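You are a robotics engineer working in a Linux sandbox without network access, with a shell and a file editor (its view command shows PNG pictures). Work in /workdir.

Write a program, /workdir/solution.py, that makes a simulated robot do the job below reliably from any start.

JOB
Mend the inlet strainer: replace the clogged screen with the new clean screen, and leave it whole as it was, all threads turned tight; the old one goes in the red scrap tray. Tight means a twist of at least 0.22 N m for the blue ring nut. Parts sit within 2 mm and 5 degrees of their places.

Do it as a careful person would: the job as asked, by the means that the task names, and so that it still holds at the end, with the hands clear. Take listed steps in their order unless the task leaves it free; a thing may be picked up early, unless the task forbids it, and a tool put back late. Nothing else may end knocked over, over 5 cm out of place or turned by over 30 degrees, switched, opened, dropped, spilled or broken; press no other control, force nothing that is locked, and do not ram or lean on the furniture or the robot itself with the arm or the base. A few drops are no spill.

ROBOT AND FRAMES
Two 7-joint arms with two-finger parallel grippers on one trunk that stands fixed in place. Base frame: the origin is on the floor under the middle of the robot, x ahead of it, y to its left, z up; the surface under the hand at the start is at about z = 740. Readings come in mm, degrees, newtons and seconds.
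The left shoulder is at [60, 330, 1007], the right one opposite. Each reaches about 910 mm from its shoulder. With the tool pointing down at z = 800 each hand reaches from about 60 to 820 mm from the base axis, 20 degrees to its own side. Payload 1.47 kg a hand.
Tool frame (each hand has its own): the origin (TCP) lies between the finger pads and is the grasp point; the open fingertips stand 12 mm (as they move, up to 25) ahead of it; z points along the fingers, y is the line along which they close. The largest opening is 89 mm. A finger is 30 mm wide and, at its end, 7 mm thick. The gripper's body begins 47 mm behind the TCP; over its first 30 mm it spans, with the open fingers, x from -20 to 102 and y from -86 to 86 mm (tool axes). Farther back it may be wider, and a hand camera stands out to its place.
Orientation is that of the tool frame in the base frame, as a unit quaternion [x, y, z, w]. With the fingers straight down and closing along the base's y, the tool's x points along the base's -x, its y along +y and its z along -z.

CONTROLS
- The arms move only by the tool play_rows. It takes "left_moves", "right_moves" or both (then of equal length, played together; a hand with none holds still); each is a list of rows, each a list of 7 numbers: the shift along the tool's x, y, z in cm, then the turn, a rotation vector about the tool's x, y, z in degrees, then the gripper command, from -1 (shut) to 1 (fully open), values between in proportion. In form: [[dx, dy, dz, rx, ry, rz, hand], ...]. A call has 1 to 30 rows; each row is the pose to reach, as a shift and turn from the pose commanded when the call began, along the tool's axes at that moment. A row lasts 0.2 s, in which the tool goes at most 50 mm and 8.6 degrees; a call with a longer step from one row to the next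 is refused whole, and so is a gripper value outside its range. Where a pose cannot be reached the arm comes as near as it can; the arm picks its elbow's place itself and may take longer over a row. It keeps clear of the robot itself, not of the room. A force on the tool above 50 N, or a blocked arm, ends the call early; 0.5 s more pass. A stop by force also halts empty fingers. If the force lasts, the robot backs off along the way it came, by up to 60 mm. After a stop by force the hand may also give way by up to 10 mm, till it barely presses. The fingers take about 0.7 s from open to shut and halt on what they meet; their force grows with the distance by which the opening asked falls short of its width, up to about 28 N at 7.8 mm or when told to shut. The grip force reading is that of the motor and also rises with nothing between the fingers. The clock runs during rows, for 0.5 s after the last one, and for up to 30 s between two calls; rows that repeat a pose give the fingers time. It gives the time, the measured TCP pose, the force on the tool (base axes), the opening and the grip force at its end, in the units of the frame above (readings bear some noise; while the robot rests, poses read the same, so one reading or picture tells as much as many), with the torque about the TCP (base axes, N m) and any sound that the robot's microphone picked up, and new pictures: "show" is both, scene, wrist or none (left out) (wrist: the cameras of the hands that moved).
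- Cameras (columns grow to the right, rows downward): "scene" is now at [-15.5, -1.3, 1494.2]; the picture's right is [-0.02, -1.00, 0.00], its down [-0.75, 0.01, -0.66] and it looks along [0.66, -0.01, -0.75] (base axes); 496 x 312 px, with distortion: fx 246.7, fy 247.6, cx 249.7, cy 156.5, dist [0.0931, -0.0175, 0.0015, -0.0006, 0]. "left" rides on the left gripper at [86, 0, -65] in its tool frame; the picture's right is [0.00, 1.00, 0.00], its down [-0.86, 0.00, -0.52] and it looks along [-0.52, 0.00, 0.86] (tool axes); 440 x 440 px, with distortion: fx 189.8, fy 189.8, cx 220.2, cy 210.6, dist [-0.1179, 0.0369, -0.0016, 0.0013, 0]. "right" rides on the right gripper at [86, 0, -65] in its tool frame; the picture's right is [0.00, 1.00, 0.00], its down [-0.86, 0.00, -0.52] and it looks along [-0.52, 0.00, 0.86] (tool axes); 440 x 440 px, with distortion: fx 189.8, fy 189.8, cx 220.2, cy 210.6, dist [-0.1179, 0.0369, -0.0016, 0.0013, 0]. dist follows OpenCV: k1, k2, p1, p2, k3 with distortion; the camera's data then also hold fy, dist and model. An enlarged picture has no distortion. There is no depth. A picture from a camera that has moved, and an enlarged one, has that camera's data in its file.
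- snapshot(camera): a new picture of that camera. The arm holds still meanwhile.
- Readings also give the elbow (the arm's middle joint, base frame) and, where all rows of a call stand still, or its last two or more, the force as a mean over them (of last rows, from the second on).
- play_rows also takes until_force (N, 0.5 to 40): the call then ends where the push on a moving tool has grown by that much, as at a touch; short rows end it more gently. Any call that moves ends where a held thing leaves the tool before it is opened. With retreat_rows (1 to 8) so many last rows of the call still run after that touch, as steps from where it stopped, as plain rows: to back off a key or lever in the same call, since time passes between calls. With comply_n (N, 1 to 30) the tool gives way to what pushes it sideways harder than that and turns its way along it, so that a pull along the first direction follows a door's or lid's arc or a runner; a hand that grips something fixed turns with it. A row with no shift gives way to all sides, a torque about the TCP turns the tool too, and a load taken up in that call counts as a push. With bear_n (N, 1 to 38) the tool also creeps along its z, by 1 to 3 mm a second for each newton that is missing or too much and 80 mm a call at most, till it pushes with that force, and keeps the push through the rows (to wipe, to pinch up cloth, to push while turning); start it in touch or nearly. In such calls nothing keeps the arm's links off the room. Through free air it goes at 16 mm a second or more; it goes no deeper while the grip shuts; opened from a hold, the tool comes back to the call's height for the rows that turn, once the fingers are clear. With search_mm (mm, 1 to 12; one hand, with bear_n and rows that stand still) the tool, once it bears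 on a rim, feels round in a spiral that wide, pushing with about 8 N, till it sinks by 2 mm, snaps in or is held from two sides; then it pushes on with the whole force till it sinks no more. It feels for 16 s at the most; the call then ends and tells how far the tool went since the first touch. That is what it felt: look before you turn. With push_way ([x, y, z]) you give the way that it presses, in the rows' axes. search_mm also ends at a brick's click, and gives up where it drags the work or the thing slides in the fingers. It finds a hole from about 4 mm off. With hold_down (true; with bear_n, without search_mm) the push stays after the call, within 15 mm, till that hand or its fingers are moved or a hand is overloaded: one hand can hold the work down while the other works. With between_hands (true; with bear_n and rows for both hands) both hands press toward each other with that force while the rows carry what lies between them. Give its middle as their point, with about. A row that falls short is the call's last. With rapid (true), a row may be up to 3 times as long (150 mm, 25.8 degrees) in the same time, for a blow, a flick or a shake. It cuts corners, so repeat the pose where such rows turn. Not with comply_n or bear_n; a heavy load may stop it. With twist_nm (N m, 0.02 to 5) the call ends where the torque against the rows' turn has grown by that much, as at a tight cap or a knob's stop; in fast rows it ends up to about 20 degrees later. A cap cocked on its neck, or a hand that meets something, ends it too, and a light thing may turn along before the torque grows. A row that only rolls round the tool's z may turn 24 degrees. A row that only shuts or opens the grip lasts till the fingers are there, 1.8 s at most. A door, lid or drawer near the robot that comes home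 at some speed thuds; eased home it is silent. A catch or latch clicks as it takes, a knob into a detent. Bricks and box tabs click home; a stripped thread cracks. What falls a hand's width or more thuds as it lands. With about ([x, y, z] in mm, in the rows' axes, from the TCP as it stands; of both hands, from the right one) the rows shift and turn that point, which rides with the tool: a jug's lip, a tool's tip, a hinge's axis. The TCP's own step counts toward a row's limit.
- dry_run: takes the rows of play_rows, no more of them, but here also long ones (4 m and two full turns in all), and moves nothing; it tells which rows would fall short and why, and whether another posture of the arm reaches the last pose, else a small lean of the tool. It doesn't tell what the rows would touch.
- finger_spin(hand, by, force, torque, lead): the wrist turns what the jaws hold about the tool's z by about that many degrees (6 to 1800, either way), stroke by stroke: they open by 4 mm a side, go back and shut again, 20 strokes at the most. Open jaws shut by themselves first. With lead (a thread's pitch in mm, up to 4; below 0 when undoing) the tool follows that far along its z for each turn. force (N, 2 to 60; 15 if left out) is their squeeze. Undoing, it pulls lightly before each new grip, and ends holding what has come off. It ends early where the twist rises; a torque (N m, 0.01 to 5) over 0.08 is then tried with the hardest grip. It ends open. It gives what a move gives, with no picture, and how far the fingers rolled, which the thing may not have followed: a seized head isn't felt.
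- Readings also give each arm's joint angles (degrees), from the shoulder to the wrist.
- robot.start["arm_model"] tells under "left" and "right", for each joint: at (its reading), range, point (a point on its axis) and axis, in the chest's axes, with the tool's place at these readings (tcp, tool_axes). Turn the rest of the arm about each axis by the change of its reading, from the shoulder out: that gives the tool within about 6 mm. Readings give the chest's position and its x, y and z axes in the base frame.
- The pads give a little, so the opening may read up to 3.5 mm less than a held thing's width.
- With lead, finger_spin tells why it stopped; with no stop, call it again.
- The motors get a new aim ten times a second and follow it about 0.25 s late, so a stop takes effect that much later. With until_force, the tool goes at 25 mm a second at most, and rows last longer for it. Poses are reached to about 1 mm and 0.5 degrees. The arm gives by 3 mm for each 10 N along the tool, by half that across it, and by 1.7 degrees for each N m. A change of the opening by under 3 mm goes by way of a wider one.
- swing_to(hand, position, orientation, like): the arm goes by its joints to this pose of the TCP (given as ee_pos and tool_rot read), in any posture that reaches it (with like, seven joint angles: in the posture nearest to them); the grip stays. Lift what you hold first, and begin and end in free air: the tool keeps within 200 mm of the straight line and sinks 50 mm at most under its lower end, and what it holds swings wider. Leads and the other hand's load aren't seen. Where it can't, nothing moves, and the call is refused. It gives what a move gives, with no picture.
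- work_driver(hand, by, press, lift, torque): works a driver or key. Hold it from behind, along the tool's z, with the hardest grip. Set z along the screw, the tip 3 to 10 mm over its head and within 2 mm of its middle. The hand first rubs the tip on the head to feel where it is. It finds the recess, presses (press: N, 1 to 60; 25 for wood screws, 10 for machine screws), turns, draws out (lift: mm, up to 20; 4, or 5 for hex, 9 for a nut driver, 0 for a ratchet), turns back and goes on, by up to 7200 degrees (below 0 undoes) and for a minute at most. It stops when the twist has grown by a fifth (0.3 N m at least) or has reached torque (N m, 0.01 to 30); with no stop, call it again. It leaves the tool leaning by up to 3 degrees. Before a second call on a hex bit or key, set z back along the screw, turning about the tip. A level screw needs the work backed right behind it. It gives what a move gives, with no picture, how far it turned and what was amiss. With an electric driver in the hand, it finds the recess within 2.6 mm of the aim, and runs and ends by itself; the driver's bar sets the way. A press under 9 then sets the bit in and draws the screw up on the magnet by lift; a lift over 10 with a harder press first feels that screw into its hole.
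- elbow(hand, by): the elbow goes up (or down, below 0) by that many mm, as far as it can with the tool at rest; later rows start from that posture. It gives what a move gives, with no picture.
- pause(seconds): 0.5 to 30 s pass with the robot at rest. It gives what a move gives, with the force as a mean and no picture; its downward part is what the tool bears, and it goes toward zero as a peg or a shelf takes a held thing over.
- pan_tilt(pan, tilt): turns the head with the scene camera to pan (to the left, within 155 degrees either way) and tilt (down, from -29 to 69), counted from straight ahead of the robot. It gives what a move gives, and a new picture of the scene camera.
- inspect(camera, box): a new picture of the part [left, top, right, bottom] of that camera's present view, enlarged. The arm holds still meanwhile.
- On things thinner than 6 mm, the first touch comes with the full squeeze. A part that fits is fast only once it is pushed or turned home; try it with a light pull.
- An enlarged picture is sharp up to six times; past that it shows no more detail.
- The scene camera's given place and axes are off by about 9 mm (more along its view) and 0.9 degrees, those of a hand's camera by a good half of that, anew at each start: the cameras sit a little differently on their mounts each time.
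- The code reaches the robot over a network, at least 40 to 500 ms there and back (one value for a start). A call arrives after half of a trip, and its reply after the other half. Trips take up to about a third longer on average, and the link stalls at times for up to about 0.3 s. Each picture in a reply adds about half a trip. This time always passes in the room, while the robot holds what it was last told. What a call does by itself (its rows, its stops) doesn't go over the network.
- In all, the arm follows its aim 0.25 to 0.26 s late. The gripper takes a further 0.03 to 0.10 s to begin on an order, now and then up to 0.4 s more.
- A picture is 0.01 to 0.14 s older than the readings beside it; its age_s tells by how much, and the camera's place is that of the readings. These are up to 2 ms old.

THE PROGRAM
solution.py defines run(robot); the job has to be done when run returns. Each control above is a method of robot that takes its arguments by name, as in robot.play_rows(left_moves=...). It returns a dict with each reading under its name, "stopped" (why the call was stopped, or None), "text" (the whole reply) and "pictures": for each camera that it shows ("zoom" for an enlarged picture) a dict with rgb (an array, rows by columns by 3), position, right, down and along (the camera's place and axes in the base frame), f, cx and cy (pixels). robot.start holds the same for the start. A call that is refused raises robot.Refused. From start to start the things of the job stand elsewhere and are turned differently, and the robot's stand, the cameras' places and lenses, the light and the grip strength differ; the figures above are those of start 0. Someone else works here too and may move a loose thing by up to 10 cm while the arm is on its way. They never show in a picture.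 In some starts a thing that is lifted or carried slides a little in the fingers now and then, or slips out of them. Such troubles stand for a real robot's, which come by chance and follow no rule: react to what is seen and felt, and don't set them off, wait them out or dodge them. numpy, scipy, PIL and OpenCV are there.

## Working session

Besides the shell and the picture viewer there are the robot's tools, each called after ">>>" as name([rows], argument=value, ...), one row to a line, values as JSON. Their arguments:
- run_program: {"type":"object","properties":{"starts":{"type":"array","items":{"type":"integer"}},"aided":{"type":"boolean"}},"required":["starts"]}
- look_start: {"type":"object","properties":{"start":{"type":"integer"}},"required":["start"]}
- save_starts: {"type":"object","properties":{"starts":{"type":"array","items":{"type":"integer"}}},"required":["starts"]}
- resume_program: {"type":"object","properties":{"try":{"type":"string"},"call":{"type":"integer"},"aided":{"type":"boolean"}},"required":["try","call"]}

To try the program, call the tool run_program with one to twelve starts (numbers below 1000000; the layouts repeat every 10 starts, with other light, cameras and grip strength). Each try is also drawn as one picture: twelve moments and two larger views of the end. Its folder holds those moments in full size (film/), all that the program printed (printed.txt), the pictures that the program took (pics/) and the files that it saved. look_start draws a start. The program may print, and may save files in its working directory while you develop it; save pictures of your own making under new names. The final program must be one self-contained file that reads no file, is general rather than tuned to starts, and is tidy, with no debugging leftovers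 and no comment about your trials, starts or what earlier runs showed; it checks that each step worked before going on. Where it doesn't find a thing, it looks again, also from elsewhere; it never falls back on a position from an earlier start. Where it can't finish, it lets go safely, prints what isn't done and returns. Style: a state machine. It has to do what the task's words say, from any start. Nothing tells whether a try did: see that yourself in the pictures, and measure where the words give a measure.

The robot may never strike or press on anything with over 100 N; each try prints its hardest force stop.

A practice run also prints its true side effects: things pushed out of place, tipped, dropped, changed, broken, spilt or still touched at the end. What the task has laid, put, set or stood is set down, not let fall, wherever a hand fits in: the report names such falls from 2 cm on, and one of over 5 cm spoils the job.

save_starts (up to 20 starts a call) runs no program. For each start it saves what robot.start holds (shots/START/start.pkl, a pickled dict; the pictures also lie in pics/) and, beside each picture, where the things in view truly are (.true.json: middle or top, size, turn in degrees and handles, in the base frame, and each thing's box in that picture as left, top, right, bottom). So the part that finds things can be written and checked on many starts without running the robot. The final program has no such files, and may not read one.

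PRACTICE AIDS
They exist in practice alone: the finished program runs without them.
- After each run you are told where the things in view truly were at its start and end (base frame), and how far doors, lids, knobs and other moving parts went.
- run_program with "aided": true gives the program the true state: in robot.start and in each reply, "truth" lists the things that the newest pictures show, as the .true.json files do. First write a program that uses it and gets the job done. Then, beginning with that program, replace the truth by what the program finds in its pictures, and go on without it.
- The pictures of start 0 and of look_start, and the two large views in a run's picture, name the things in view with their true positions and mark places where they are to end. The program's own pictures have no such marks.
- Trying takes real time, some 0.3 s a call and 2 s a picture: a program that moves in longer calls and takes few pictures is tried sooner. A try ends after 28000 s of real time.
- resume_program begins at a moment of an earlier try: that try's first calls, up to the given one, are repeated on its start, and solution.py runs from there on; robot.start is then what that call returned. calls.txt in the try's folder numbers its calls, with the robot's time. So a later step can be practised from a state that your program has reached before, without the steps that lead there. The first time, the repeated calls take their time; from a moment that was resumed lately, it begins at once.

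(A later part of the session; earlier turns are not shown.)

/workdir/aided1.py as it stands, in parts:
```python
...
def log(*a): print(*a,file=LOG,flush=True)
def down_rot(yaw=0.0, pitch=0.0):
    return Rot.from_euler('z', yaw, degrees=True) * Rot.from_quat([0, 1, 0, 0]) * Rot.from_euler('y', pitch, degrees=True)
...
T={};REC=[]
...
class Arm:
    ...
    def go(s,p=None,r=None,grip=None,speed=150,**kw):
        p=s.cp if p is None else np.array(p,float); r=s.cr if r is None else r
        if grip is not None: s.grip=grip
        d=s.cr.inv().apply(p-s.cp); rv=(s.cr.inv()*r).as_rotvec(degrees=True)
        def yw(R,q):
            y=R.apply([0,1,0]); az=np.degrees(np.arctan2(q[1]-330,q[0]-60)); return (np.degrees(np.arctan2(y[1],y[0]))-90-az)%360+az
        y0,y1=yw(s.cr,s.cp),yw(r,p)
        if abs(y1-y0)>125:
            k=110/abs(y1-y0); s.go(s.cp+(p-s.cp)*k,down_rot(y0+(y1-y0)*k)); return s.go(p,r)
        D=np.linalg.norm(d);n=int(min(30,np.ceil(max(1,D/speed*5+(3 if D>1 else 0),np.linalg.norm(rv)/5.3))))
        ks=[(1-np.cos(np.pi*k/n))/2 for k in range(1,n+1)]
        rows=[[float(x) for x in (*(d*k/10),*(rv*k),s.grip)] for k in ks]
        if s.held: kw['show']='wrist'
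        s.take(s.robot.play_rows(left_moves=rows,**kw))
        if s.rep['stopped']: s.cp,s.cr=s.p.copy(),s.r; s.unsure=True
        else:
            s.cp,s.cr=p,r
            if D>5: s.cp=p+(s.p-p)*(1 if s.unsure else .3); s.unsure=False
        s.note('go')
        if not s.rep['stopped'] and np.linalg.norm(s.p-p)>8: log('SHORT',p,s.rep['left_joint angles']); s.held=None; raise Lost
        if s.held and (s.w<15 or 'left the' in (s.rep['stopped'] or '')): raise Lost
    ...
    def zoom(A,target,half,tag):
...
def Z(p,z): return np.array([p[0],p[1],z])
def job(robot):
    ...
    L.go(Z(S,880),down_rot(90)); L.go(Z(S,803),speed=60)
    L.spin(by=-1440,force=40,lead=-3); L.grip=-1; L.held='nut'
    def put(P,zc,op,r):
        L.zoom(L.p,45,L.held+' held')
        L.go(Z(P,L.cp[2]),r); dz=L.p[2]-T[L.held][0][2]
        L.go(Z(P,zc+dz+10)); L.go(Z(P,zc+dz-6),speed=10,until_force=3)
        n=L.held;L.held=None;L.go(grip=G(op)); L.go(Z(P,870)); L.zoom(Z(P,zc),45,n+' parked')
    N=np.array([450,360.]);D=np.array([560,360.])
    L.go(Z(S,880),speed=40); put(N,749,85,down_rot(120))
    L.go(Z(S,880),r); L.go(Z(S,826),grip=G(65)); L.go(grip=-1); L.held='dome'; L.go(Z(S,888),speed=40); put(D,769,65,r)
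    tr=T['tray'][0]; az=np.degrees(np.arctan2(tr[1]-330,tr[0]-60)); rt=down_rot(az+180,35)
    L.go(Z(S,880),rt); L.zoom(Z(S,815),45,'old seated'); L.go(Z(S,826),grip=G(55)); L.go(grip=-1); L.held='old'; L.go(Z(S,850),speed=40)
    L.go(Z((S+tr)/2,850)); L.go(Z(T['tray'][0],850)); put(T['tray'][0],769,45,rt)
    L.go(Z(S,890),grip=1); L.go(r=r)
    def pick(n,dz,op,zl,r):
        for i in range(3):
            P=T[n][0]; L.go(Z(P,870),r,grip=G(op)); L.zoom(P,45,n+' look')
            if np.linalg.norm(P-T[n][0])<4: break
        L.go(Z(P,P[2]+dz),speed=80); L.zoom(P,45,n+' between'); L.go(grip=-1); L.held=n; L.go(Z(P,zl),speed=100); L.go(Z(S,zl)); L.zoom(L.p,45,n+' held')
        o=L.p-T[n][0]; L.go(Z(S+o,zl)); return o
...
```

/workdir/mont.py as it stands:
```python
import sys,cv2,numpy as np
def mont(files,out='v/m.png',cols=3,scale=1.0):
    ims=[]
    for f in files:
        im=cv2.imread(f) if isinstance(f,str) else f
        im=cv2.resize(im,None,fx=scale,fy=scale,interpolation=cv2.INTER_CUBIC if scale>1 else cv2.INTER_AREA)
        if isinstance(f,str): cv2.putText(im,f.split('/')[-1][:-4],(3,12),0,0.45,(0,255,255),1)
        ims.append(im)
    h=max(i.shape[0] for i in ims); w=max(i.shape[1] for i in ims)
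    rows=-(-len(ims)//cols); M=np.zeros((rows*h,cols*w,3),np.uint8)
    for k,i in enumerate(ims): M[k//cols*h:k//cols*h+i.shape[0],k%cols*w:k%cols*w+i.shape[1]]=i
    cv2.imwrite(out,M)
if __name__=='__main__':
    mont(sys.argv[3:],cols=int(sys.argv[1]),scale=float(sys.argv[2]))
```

```bash
cd /workdir; for d in runs/008_*; do echo $d; grep -B1 "MOVED\|LOST\|SHORT\|limit\|sound\|thud" $d/log.txt | grep -v "787.\]), 0, -90.0\|^--\|w 88.* 0\.[0-9]  $" | cut -c1-230; done
```

```text
runs/008_start0
go 93.0 [593.2 215.8 879.3] f [ 0.   0.5 -0.5] w 58.7 27.4 nut [ 0.   0.3 16.3] 0  
SHORT [480.4 329.5 880.9] [69.0, 91.7, -108.6, 100.5, 88.5, 108.7, 175.1]
LOST
pause 97.0 [592.8 216.7 879.2] f [-0.4 -0.3 -0.1] w 58.7 27.9  
  ** MOVED nut (array([593., 217., 863.]), 0, 28.0) [592. 217. 934.] 0
runs/008_start1
go 90.4 [561.9 174.1 879.8] f [-0.1  0.   0.4] w 58.5 28.0 nut [-0.   0.  18.8] 1  
SHORT [473.  321.7 880.1] [76.8, 93.5, -109.8, 105.5, 88.6, 110.1, 175.2]
LOST
pause 94.3 [562.  174.4 879.7] f [-0.1  0.3 -0.5] w 58.5 27.7  
  ** MOVED nut (array([562., 174., 861.]), 1, 25.0) [561. 175. 932.] 1
runs/008_start10
go 88.7 [593.8 215.2 880.3] f [-0.4  1.1 -0.4] w 58.2 28.0 nut [-0.2 -0.2 17.3] 0  
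SHORT [480.2 330.1 880.5] [69.1, 89.9, -107.4, 100.0, 87.0, 107.5, 175.1]
LOST
pause 92.4 [593.8 215.3 880.2] f [ 0.7  0.4 -0.6] w 58.2 27.8  
  ** MOVED nut (array([594., 215., 863.]), 0, 27.0) [593. 215. 932.] 0
runs/008_start3
go 90.2 [588.6 186.1 878.5] f [-0.2 -0.4 -0.7] w 58.3 27.3 nut [-0.4 -0.2 16.5] 0  
SHORT [492.1 307.3 879.8] [70.5, 95.2, -111.4, 99.8, 91.8, 112.0, 175.1]
LOST
pause 93.9 [588.6 186.  878.5] f [ 0.7  0.6 -0.1] w 58.3 27.8  
  ** MOVED nut (array([589., 186., 862.]), 0, 24.0) [589. 187. 935.] 0
runs/008_start4
go 220.2 [699.8 160.  809.8] f [0.  0.1 0.4] w 58.0 27.6 nut [-0.2 -0.1 16.8] 0 stopped in row 26 (left hand): the force on the tool changed by as much as was asked; the commanded pose now lies on the row's line, as far along as t
  ** MOVED nut (array([700., 160., 793.]), 0, 121.0) [700. 160. 787.] 0
runs/008_start5
go 25.1 [650.5 109.4 803.7] f [-0.4 -0.5  0.2] w 89.0 0.1  
go 90.3 [589.2 186.1 879.4] f [ 1.1 -0.2 -0.3] w 58.3 26.7 nut [-0.7 -0.6 17.4] 0  
SHORT [492.6 306.7 880.2] [70.9, 93.9, -110.4, 99.2, 90.0, 110.7, 175.3]
LOST
pause 94.0 [589.2 186.2 879.4] f [-0.7 -1.  -0.2] w 58.3 26.8  
  ** MOVED nut (array([590., 186., 862.]), 0, 24.0) [588. 186. 932.] 0
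runs/008_start6
go 155.8 [587.3 -64.7 871.4] f [ 0.8 -0.3  0. ] w 50.0 0.1  
  ** MOVED new (array([588., -63., 765.]), 0, -2.0) [582.  35. 765.] 0
go 161.9 [588.8 -62.7 848.5] f [ 0.4  0.7 -0.2] w 0.0 20.5 new [-35.3  91.7  83.1] 0  
LOST
runs/008_start7
go 27.2 [600.3 109.1 803. ] f [ 0.9 -0.3  0.3] w 89.0 0.0  
go 92.2 [560.4 172.3 878.5] f [ 0.9 -0.1 -0.2] w 58.3 27.2 nut [ 0.5 -0.2 16.5] 0  
SHORT [472.8 321.8 879.9] [76.9, 94.2, -110.2, 105.2, 88.6, 110.6, 175.2]
LOST
pause 96.2 [560.5 172.8 878.5] f [-1.9 -0.8 -0.4] w 58.3 27.9  
  ** MOVED nut (array([560., 173., 862.]), 1, 24.0) [561. 172. 934.] 1
runs/008_start8
go 94.3 [594.1 214.6 880.3] f [-0.6  0.1 -0.1] w 58.3 27.9 nut [-1.   0.1 17.3] 0  
SHORT [479.2 330.8 880. ] [68.9, 91.8, -108.8, 100.3, 88.8, 108.9, 175.2]
LOST
pause 98.3 [594.2 215.  880.1] f [-0.4 -0.2 -0.6] w 58.3 28.0  
  ** MOVED nut (array([595., 215., 863.]), 0, 28.0) [594. 213. 927.] 1
runs/008_start9
go 97.3 [555.3 219.6 879.4] f [ 0.6  0.  -0.1] w 58.5 27.4 nut [ 0.6 -0.3 17.4] 0  
SHORT [471.9 330.7 879. ] [73.7, 96.8, -111.9, 109.6, 89.6, 113.0, 175.4]
LOST
pause 101.5 [555.3 219.6 879.4] f [-0.6 -0.4  0.5] w 58.5 27.2  
  ** MOVED nut (array([555., 220., 862.]), 0, 31.0) [555. 220. 931.] 0
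```

```bash
cd /workdir; python3 - <<'E'
s=open('solution.py').read()
s=s.replace("        y0,y1=yw(s.cr,s.cp),yw(r,p)\n","""        y0,y1=yw(s.cr,s.cp),yw(r,p)
        ref=165+s.rep['left_joint angles'][6]; y0+=360*round((ref-y0)/360)
        if r is s.cr: y1=y0
""")
s=s.replace("L.go(Z(S,880),speed=40); put(N","L.go(Z(S,880),speed=40); L.go(r=down_rot(120)); put(N")
s=s.replace("""            if np.linalg.norm(P-T[n][0])<4: break
        L.go(Z(P,P[2]+dz),speed=80); L.zoom(P,45,n+' between'); L.go(grip=-1)""","""            if np.linalg.norm(P-T[n][0])>4: continue
            L.go(Z(P,P[2]+dz+45),speed=80); L.zoom(P,45,n+' near')
            if np.linalg.norm(P-T[n][0])>4: L.go(Z(P,870)); continue
            L.go(Z(P,P[2]+dz),speed=80); L.zoom(P,45,n+' between')
            if np.linalg.norm(P-T[n][0])<4: break
            L.go(Z(P,870))
        L.go(grip=-1)""")
open('solution.py','w').write(s)
E
cp solution.py aided1.py
```

```text
(no output)
```

>>> run_program(starts=[0,1,3,5,6,7,8,9,10,11,12,13], aided=true)

```text
start 0: the program ran to its end; ended at 329 s after 127 calls; force stops 0; side effects: none; picture: runs/009_start0/film.png
truly, at the start (base frame, mm): clean screen middle [563.0, 168.0, 765.0], turned -14.0 degrees; clear strainer dome middle [650.0, 160.0, 815.0], turned -90.0 degrees; blue ring nut middle [650.0, 160.0, 787.0], turned -90.0 degrees; clogged screen middle [650.0, 160.0, 811.0], turned -90.0 degrees; red scrap tray top [724.0, -39.0, 744.0], turned -103.0 degrees; red scrap tray middle [724.0, -39.0, 757.0], turned -103.0 degrees
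truly, at the end (base frame, mm): clean screen middle [650.0, 160.0, 811.0], turned -14.0 degrees; clear strainer dome middle [651.0, 160.0, 815.0], turned -90.0 degrees; blue ring nut middle [650.0, 160.0, 787.0], turned 130.0 degrees; clogged screen middle [723.0, -39.0, 769.0], turned -90.0 degrees; red scrap tray top [724.0, -39.0, 744.0], turned -103.0 degrees; red scrap tray middle [724.0, -39.0, 757.0], turned -103.0 degrees; strainer leaflet middle [938.0, 74.0, 873.0], turned -93.0 degrees

start 1: the program ran to its end; ended at 311 s after 123 calls; force stops 0; side effects: none; picture: runs/009_start1/film.png
truly, at the start (base frame, mm): clean screen middle [561.0, 27.0, 765.0], turned 38.0 degrees; clear strainer dome middle [600.0, 110.0, 815.0], turned -90.0 degrees; blue ring nut middle [600.0, 110.0, 787.0], turned -90.0 degrees; clogged screen middle [600.0, 110.0, 811.0], turned -90.0 degrees; red scrap tray top [760.0, -83.0, 744.0], turned -72.0 degrees
truly, at the end (base frame, mm): clean screen middle [600.0, 110.0, 811.0], turned 38.0 degrees; clear strainer dome middle [601.0, 110.0, 815.0], turned -89.0 degrees; blue ring nut middle [600.0, 110.0, 787.0], turned 74.0 degrees; clogged screen middle [760.0, -83.0, 769.0], turned -90.0 degrees; red scrap tray top [760.0, -83.0, 744.0], turned -72.0 degrees; strainer leaflet middle [798.0, 235.0, 873.0], turned -100.0 degrees; red scrap tray middle [760.0, -83.0, 757.0], turned -72.0 degrees

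start 3: the program ran to its end; ended at 251 s after 123 calls; force stops 0; side effects: none; picture: runs/009_start3/film.png
truly, at the start (base frame, mm): clean screen middle [533.0, 154.0, 765.0], turned -9.0 degrees; clear strainer dome middle [650.0, 110.0, 815.0], turned -90.0 degrees; blue ring nut middle [650.0, 110.0, 787.0], turned -90.0 degrees; clogged screen middle [650.0, 110.0, 811.0], turned -90.0 degrees; red scrap tray top [612.0, -109.0, 744.0], turned -116.0 degrees; red scrap tray middle [612.0, -109.0, 757.0], turned -116.0 degrees
truly, at the end (base frame, mm): clean screen middle [650.0, 110.0, 811.0], turned -10.0 degrees; clear strainer dome middle [650.0, 110.0, 815.0], turned -84.0 degrees; blue ring nut middle [650.0, 110.0, 793.0], turned 93.0 degrees; clogged screen middle [612.0, -109.0, 769.0], turned -89.0 degrees; red scrap tray top [612.0, -109.0, 744.0], turned -116.0 degrees; red scrap tray middle [612.0, -109.0, 757.0], turned -116.0 degrees; strainer leaflet middle [928.0, -22.0, 873.0], turned -92.0 degrees

start 5: the program ran to its end; ended at 295 s after 123 calls; force stops 0; side effects: none; picture: runs/009_start5/film.png
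truly, at the start (base frame, mm): clean screen middle [664.0, 182.0, 765.0], turned -133.0 degrees; clear strainer dome middle [650.0, 110.0, 815.0], turned -90.0 degrees; blue ring nut middle [650.0, 110.0, 787.0], turned -90.0 degrees; clogged screen middle [650.0, 110.0, 811.0], turned -90.0 degrees; red scrap tray top [562.0, -34.0, 744.0], turned 161.0 degrees; red scrap tray middle [562.0, -34.0, 757.0], turned 161.0 degrees
truly, at the end (base frame, mm): clean screen middle [650.0, 109.0, 811.0], turned -133.0 degrees; clear strainer dome middle [650.0, 110.0, 815.0], turned -90.0 degrees; blue ring nut middle [650.0, 110.0, 787.0], turned 125.0 degrees; clogged screen middle [563.0, -34.0, 769.0], turned -90.0 degrees; red scrap tray top [562.0, -35.0, 744.0], turned 161.0 degrees; red scrap tray middle [562.0, -35.0, 757.0], turned 161.0 degrees; strainer leaflet middle [860.0, 179.0, 873.0], turned -89.0 degrees

start 6: the program ran to its end; ended at 284 s after 123 calls; force stops 0; side effects: none; picture: runs/009_start6/film.png
truly, at the start (base frame, mm): clean screen middle [588.0, -63.0, 765.0], turned -2.0 degrees; clear strainer dome middle [700.0, 110.0, 815.0], turned -90.0 degrees; blue ring nut middle [700.0, 110.0, 787.0], turned -90.0 degrees; clogged screen middle [700.0, 110.0, 811.0], turned -90.0 degrees; red scrap tray top [754.0, -84.0, 744.0], turned -102.0 degrees; red scrap tray middle [754.0, -84.0, 757.0], turned -102.0 degrees
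truly, at the end (base frame, mm): clean screen middle [700.0, 109.0, 811.0], turned -4.0 degrees; clear strainer dome middle [700.0, 110.0, 815.0], turned -88.0 degrees; blue ring nut middle [700.0, 110.0, 787.0], turned 123.0 degrees; clogged screen middle [751.0, -82.0, 769.0], turned -87.0 degrees; red scrap tray top [755.0, -85.0, 744.0], turned -102.0 degrees; red scrap tray middle [755.0, -85.0, 757.0], turned -102.0 degrees; strainer leaflet middle [1001.0, 185.0, 873.0], turned -93.0 degrees

start 7: the program crashed; ended at 188 s after 72 calls; force stops 0; side effects: none; picture: runs/009_start7/film.png
truly, at the start (base frame, mm): clean screen middle [710.0, 42.0, 765.0], turned -64.0 degrees; clear strainer dome middle [600.0, 110.0, 815.0], turned -90.0 degrees; blue ring nut middle [600.0, 110.0, 787.0], turned -90.0 degrees; clogged screen middle [600.0, 110.0, 811.0], turned -90.0 degrees; red scrap tray top [461.0, -74.0, 744.0], turned -101.0 degrees; red scrap tray middle [461.0, -74.0, 757.0], turned -101.0 degrees
truly, at the end (base frame, mm): clean screen middle [747.0, 100.0, 765.0], turned -63.0 degrees; blue ring nut middle [449.0, 359.0, 749.0], turned 121.0 degrees; clogged screen middle [461.0, -72.0, 769.0], turned -90.0 degrees; red scrap tray top [461.0, -74.0, 744.0], turned -101.0 degrees; strainer leaflet middle [896.0, 134.0, 873.0], turned -89.0 degrees; red scrap tray middle [461.0, -74.0, 757.0], turned -101.0 degrees
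Traceback (most recent call last):
  File "solution.py", line 111, in run
    try: job(robot)
         ~~~^^^^^^^
  File "solution.py", line 106, in job
    o=pick('new',16,50,848,down_rot(a) if np.hypot(*d[:2])<110 else r); L.go(Z(S+o,805+o[2]),speed=10,until_force=5); L.held=None; L.go(grip=G(60)); L.go(Z(S,880)); L.zoom(Z(S,815),45,'new seated')
  File "solution.py", line 96, in pick
    P=T[n][0]; L.go(Z(P,870),r,grip=G(op)); L.zoom(P,45,n+' look')
               ~~~~^^^^^^^^^^^^^^^^^^^^^^^
  File "solution.py", line 55, in go
    if not s.rep['stopped'] and np.linalg.norm(s.p-p)>8: log('SHORT',p,s.rep['left_joint angles']); s.held=None; raise Lost
                                                                                                                 ^^^^^^^^^^
<run_path>.Lost

During handling of the above exception, another exception occurred:

Traceback (most recent call last):
  File "solution.py", line 113, in run
    log('LOST'); L.held=None; L.take(robot.pause(seconds=3)); L.cp,L.cr=L.p.copy(),L.r; L.note('pause'); L.go(Z(L.p,950)); L.zoom(0,0,'lost'); log(T)
                                                                                                         ~~~~^^^^^^^^^^^^
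  File "solution.py", line 55, in go
    if not s.rep['stopped'] and np.linalg.norm(s.p-p)>8: log('SHORT',p,s.rep['left_joint angles']); s.held=None; raise Lost
                                                                                                                 ^^^^^^^^^^
<run_path>.Lost

start 8: the program ran to its end; ended at 337 s after 130 calls; force stops 0; side effects: none; picture: runs/009_start8/film.png
truly, at the start (base frame, mm): clean screen middle [614.0, 66.0, 765.0], turned -11.0 degrees; clear strainer dome middle [650.0, 160.0, 815.0], turned -90.0 degrees; blue ring nut middle [650.0, 160.0, 787.0], turned -90.0 degrees; clogged screen middle [650.0, 160.0, 811.0], turned -90.0 degrees; red scrap tray top [657.0, -71.0, 744.0], turned -105.0 degrees; red scrap tray middle [657.0, -71.0, 757.0], turned -105.0 degrees
truly, at the end (base frame, mm): clean screen middle [650.0, 160.0, 811.0], turned -11.0 degrees; clear strainer dome middle [650.0, 159.0, 815.0], turned -89.0 degrees; blue ring nut middle [650.0, 160.0, 787.0], turned 84.0 degrees; clogged screen middle [657.0, -72.0, 769.0], turned -90.0 degrees; red scrap tray top [657.0, -71.0, 744.0], turned -105.0 degrees; red scrap tray middle [657.0, -71.0, 757.0], turned -105.0 degrees; strainer leaflet middle [929.0, 115.0, 873.0], turned -87.0 degrees

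start 9: the program ran to its end; ended at 360 s after 132 calls; force stops 0; side effects: none; picture: runs/009_start9/film.png
truly, at the start (base frame, mm): clean screen middle [500.0, 177.0, 765.0], turned 19.0 degrees; clear strainer dome middle [600.0, 160.0, 815.0], turned -90.0 degrees; blue ring nut middle [600.0, 160.0, 787.0], turned -90.0 degrees; clogged screen middle [600.0, 160.0, 811.0], turned -90.0 degrees; red scrap tray top [492.0, -8.0, 744.0], turned -24.0 degrees; red scrap tray middle [492.0, -8.0, 757.0], turned -24.0 degrees
truly, at the end (base frame, mm): clean screen middle [600.0, 160.0, 811.0], turned 22.0 degrees; clear strainer dome middle [601.0, 160.0, 815.0], turned -90.0 degrees; blue ring nut middle [600.0, 160.0, 787.0], turned 78.0 degrees; clogged screen middle [494.0, -10.0, 769.0], turned -90.0 degrees; red scrap tray top [492.0, -8.0, 744.0], turned -24.0 degrees; red scrap tray middle [492.0, -8.0, 757.0], turned -24.0 degrees; strainer leaflet middle [849.0, 294.0, 873.0], turned -84.0 degrees

start 10: the program ran to its end; ended at 307 s after 127 calls; force stops 0; side effects: none; picture: runs/009_start10/film.png
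truly, at the start (base frame, mm): clean screen middle [563.0, 168.0, 765.0], turned -14.0 degrees; clear strainer dome middle [650.0, 160.0, 815.0], turned -90.0 degrees; blue ring nut middle [650.0, 160.0, 787.0], turned -90.0 degrees; clogged screen middle [650.0, 160.0, 811.0], turned -90.0 degrees; red scrap tray top [724.0, -39.0, 744.0], turned -103.0 degrees; red scrap tray middle [724.0, -39.0, 757.0], turned -103.0 degrees
truly, at the end (base frame, mm): clean screen middle [651.0, 160.0, 811.0], turned -15.0 degrees; clear strainer dome middle [650.0, 160.0, 815.0], turned -91.0 degrees; blue ring nut middle [650.0, 160.0, 787.0], turned 126.0 degrees; clogged screen middle [723.0, -40.0, 769.0], turned -90.0 degrees; red scrap tray top [724.0, -39.0, 744.0], turned -103.0 degrees; red scrap tray middle [724.0, -39.0, 757.0], turned -103.0 degrees; strainer leaflet middle [938.0, 74.0, 873.0], turned -93.0 degrees

start 11: the program ran to its end; ended at 283 s after 123 calls; force stops 0; side effects: none; picture: runs/009_start11/film.png
truly, at the start (base frame, mm): clean screen middle [561.0, 27.0, 765.0], turned 38.0 degrees; clear strainer dome middle [600.0, 110.0, 815.0], turned -90.0 degrees; blue ring nut middle [600.0, 110.0, 787.0], turned -90.0 degrees; clogged screen middle [600.0, 110.0, 811.0], turned -90.0 degrees; red scrap tray top [760.0, -83.0, 744.0], turned -72.0 degrees; strainer leaflet middle [798.0, 235.0, 873.0], turned -100.0 degrees
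truly, at the end (base frame, mm): clean screen middle [600.0, 110.0, 811.0], turned 37.0 degrees; clear strainer dome middle [599.0, 110.0, 815.0], turned -85.0 degrees; blue ring nut middle [600.0, 110.0, 787.0], turned 129.0 degrees; clogged screen middle [759.0, -83.0, 769.0], turned -90.0 degrees; red scrap tray top [760.0, -83.0, 744.0], turned -72.0 degrees; strainer leaflet middle [798.0, 235.0, 873.0], turned -100.0 degrees; red scrap tray middle [760.0, -83.0, 757.0], turned -72.0 degrees

start 12: the program ran to its end; ended at 290 s after 123 calls; force stops 0; side effects: none; picture: runs/009_start12/film.png
truly, at the start (base frame, mm): clean screen middle [681.0, 241.0, 765.0], turned 104.0 degrees; clear strainer dome middle [600.0, 160.0, 815.0], turned -90.0 degrees; blue ring nut middle [600.0, 160.0, 787.0], turned -90.0 degrees; clogged screen middle [600.0, 160.0, 811.0], turned -90.0 degrees; red scrap tray top [557.0, -11.0, 744.0], turned -109.0 degrees; red scrap tray middle [557.0, -11.0, 757.0], turned -109.0 degrees
truly, at the end (base frame, mm): clean screen middle [600.0, 159.0, 811.0], turned 104.0 degrees; clear strainer dome middle [600.0, 160.0, 815.0], turned -83.0 degrees; blue ring nut middle [600.0, 160.0, 787.0], turned 131.0 degrees; clogged screen middle [557.0, -11.0, 769.0], turned -90.0 degrees; red scrap tray top [558.0, -11.0, 744.0], turned -109.0 degrees; red scrap tray middle [558.0, -11.0, 757.0], turned -109.0 degrees; strainer leaflet middle [887.0, 111.0, 873.0], turned -97.0 degrees

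start 13: the program ran to its end; ended at 279 s after 123 calls; force stops 0; side effects: none; picture: runs/009_start13/film.png
truly, at the start (base frame, mm): clean screen middle [533.0, 154.0, 765.0], turned -9.0 degrees; clear strainer dome middle [650.0, 110.0, 815.0], turned -90.0 degrees; blue ring nut middle [650.0, 110.0, 787.0], turned -90.0 degrees; clogged screen middle [650.0, 110.0, 811.0], turned -90.0 degrees; red scrap tray top [612.0, -109.0, 744.0], turned -116.0 degrees; red scrap tray middle [612.0, -109.0, 757.0], turned -116.0 degrees
truly, at the end (base frame, mm): clean screen middle [651.0, 110.0, 811.0], turned -9.0 degrees; clear strainer dome middle [650.0, 110.0, 815.0], turned -89.0 degrees; blue ring nut middle [650.0, 110.0, 787.0], turned 122.0 degrees; clogged screen middle [612.0, -109.0, 769.0], turned -90.0 degrees; red scrap tray top [612.0, -109.0, 744.0], turned -116.0 degrees; red scrap tray middle [612.0, -109.0, 757.0], turned -116.0 degrees; strainer leaflet middle [928.0, -22.0, 873.0], turned -92.0 degrees
```

```bash
cd /workdir; for d in runs/009_*; do echo $d; grep -v "MOVED nut.*787" $d/log.txt | grep -B1 "MOVED\|LOST\|SHORT\|limit\|sound\|thud"  | grep -v "^--" | cut -c1-230; done
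```

```text
runs/009_start0
runs/009_start1
runs/009_start10
runs/009_start11
go 174.4 [600.3 110.3 831.9] f [-0.1 -0.5  0.5] w 26.3 27.6 new [ 0.4  0.2 15.9] 0 stopped in row 12 (left hand): the force on the tool changed by as much as was asked; the commanded pose now lies on the row's line, as far along a
  ** MOVED new (array([600., 110., 816.]), 0, 38.0) [600. 110. 811.] 0
runs/009_start12
runs/009_start13
runs/009_start3
go 230.0 [650.9 111.1 849.1] f [1.1 0.4 0.4] w 57.9 27.7 nut [ 0.  -0.1 15.1] 1 stopped in row 15 (left hand): the force on the tool changed by as much as was asked; the commanded pose now lies on the row's line, as far along as t
  ** MOVED nut (array([651., 111., 834.]), 1, 121.0) [650. 110. 793.] 0
runs/009_start5
runs/009_start6
go 174.1 [700.5 109.6 831. ] f [ 0.2  0.2 -0.6] w 26.1 28.3 new [ 0.3  0.6 15. ] 0 stopped in row 13 (left hand): the force on the tool changed by as much as was asked; the commanded pose now lies on the row's line, as far along a
  ** MOVED new (array([700., 110., 816.]), 0, -3.0) [700. 109. 811.] 0
runs/009_start7
go 175.6 [707.9  41.4 871.7] f [0.1 0.1 0.6] w 50.2 0.1  
  ** MOVED new (array([710.,  42., 765.]), 0, -64.0) [747. 100. 765.] 0
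go 182.8 [728.5  73.4 870.8] f [-0.6  0.6 -0.1] w 50.2 0.1  
SHORT [747. 100. 870.] [22.0, 72.8, -6.8, 17.8, 6.6, 89.2, -134.9]
LOST
go 188.1 [726.   73.4 891.2] f [ 1.   0.  -0.7] w 50.2 0.1  
SHORT [728.4  73.  950. ] [22.3, 69.2, -6.6, 21.2, 6.2, 89.2, -134.9]
runs/009_start8
go 209.4 [559.9 359.  869.1] f [ 0.1 -0.9 -0.1] w 64.7 0.1  
  ** MOVED dome (array([560., 360., 769.]), 0, -90.0) [595. 414. 769.] 0
runs/009_start9
go 229.0 [561.1 360.5 870.8] f [ 0. -1.  0.] w 65.1 0.1  
  ** MOVED dome (array([560., 360., 769.]), 0, -90.0) [507. 289. 769.] 0
```

```bash
cd /workdir; for d in runs/009_*; do echo -n "$d "; grep "^spin" $d/log.txt | tail -1 | cut -c1-150; done; python3 - <<'E'
import re,glob,numpy as np
for d in sorted(glob.glob('runs/00[789]_*')):
    prev=None
    for l in open(d+'/log.txt'):
        m=re.search(r' (nut|dome|old|new) \[([^\]]*)\] (\d+)',l)
        if m and l.startswith('go'):
            v=np.array([float(x) for x in m[2].split()]+[float(m[3])])
            if prev is not None and prev[0]==m[1] and np.abs(v-prev[1]).max()>1.9 and np.abs(v).max()<60: print(d,prev[1],l[:130].strip())
            prev=(m[1],v)
        else: prev=None
E
tail -22 runs/009_start1/log.txt | cut -c1-130
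```

```text
runs/009_start0 spin 324.4 [650.2 159.8 802.5] f [-1.   0.5  0.1] w 72.3 0.0 the twist at the wrist rose to the torque asked for ['fingers rolled: 711.0', 'strokes: 6
runs/009_start1 spin 306.9 [599.8 109.7 809.1] f [0.5 0.4 0.5] w 72.8 0.1 the twist at the wrist rose to the torque asked for ['fingers rolled: 722.0', 'strokes: 6', 
runs/009_start10 spin 303.4 [650.2 160.3 803.8] f [ 0.1 -0.7 -0.6] w 72.2 0.0 the twist at the wrist rose to the torque asked for ['fingers rolled: 712.0', 'strokes: 6
runs/009_start11 spin 280.4 [600.3 110.9 804.8] f [0.2 0.1 0.7] w 72.9 0.1 the twist at the wrist rose to the torque asked for ['fingers rolled: 721.0', 'strokes: 6', 
runs/009_start12 spin 286.8 [600.4 160.8 804.6] f [0.6 0.4 0.4] w 71.1 0.2 the twist at the wrist rose to the torque asked for ['fingers rolled: 696.0', 'strokes: 6', 
runs/009_start13 spin 276.6 [649.9 110.  804.6] f [ 0.2 -0.6 -1. ] w 72.4 0.2 the twist at the wrist rose to the torque asked for ['fingers rolled: 711.0', 'strokes: 6
runs/009_start3 spin 247.1 [651.  111.3 845.9] f [-0.2 -0.1  0.4] w 37.8 27.7 the grip shut on nothing ['fingers rolled: 30.0', 'strokes: 1', 'stopped: the grip shut 
runs/009_start5 spin 291.6 [650.3 110.5 805.3] f [ 0.  -0.4  0.6] w 72.4 0.1 the twist at the wrist rose to the torque asked for ['fingers rolled: 711.0', 'strokes: 6
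runs/009_start6 spin 281.3 [700.  109.9 804.5] f [-0.8 -0.5 -0.7] w 72.4 0.0 the twist at the wrist rose to the torque asked for ['fingers rolled: 702.0', 'strokes: 6
runs/009_start7 spin 84.9 [599.6 110.8 815.4] f [ 0.9  0.  -0.3] w 58.3 28.1 it has come off its thread and is still held ['fingers rolled: -801.0', 'strokes: 6', 'st
runs/009_start8 spin 332.2 [649.9 159.9 810.4] f [ 0.  -0.7  0.2] w 72.4 0.1 the twist at the wrist rose to the torque asked for ['fingers rolled: 712.0', 'strokes: 6
runs/009_start9 spin 354.9 [599.4 160.1 810. ] f [0.3 0.2 0. ] w 71.7 0.0 the twist at the wrist rose to the torque asked for ['fingers rolled: 722.0', 'strokes: 6', 
runs/007_start3 [-4.7 -0.3 13.4  5. ] go 115.8 [560.  362.1 781.7] f [-2.6 -0.1 22.1] w 36.9 28.2 dome [-4.9 -0.  12.8] 0
runs/007_start5 [-5.8  0.3  9.2  2. ] go 113.0 [558.1 365.1 778.4] f [-3.3 -0.4 21. ] w 36.8 26.5 dome [-5.9 -0.2  9.4] 0  ['stops so far: 1, the hardest at 50 N']
runs/009_start6 [-8.4 -0.3 11.8  0. ] go 139.2 [728.2  14.  849.5] f [0.1 0.7 0.9] w 25.4 27.7 old [-9.7  0.2  9.7] 4
go 198.7 [562.  360.7 869.4] f [0.1 0.6 0.3] w 65.2 0.1  
go 201.4 [562.3 359.9 824.9] f [-0.5  0.1  1.1] w 65.2 0.1  
go 204.3 [562.1 360.3 780.2] f [-0.3 -0.2 -0.7] w 65.2 0.0  
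go 206.5 [562.2 360.1 780.2] f [ 0.5 -0.1  0.3] w 37.3 28.1  
go 209.0 [561.6 360.2 888.1] f [-0.4  0.5  0. ] w 37.3 27.9 dome [ 0.6  0.1 11.1] 0  
go 212.3 [599.9 109.8 888.1] f [-0.7  0.2  0. ] w 37.3 27.9 dome [-0.2  0.2 11.1] 0  
go 214.2 [600.8 110.2 888. ] f [-0.2  0.4 -0.8] w 37.3 27.3 dome [-0.1 -0.2 11. ] 0  
go 219.5 [600.8 109.8 829.3] f [-0.9  0.3  0. ] w 37.3 27.7 dome [ 0.7  0.5 11.3] 0 stopped in row 22 (left hand): the force on th
go 221.0 [600.9 109.8 829.4] f [0.2 0.2 0.1] w 69.5 0.1  
go 222.8 [599.5 109.7 880.8] f [-0.2  0.6  0.3] w 69.5 0.1  
go 226.9 [450.4 361.4 869.1] f [-0.1 -0.3 -0.4] w 88.8 0.0  
go 229.8 [449.4 362.5 810.1] f [-0.1  0.   0.5] w 88.8 0.0  
go 232.6 [450.  362.3 765.6] f [ 0.1 -0.4  0.2] w 88.8 0.0  
go 235.2 [450.  362.3 765.8] f [ 0.9 -0.2  0.4] w 57.7 28.2  
go 237.7 [449.3 362.1 880.5] f [-0.2  1.  -0.3] w 57.7 27.7 nut [-0.6 -0.4 16.5] 0  
go 241.2 [601.1 109.5 880.1] f [0.6 0.1 0. ] w 57.7 27.7 nut [ 0.4 -0.5 17.1] 0  
go 243.1 [601.  110.  880.2] f [ 0.1  0.1 -1. ] w 57.7 27.8 nut [ 0.  -0.  17.2] 0  
go 248.7 [600.5 109.5 814.7] f [-3.6  1.8  0. ] w 57.7 27.7 nut [-0.6  0.2 16.7] 0 stopped in row 24 (left hand): the force on the
  ** MOVED nut (array([601., 110., 798.]), 0, 122.0) [600. 110. 787.] 0
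spin 306.9 [599.8 109.7 809.1] f [0.5 0.4 0.5] w 72.8 0.1 the twist at the wrist rose to the torque asked for ['fingers rolled: 72
go 308.4 [599.8 109.7 809.1] f [-0.1 -0.1  0.6] w 89.0 0.1  
go 310.4 [600.4 108.9 879.9] f [-0.2  0.7 -0.9] w 89.0 0.1  
```

```bash
cd /workdir; python3 - <<'E'
import pickle,glob,cv2,numpy as np
from mont import mont
ims=[]
for s in [0,1,3,5,8,10]:
    R=pickle.load(open(f'runs/009_start{s}/rec.pkl','rb'))
    def g(t,k='zoom'): return [r for r in R if r['tag']==t][-1][k]['rgb'][...,::-1]
    ims+=[g('survey','wide'),g('new look'),g('new held'),g('dome look','wide'),g('dome look'),g('dome held'),g('old held')]
mont(ims,cols=7,scale=0.6)
E
```

```text
(no output)
```

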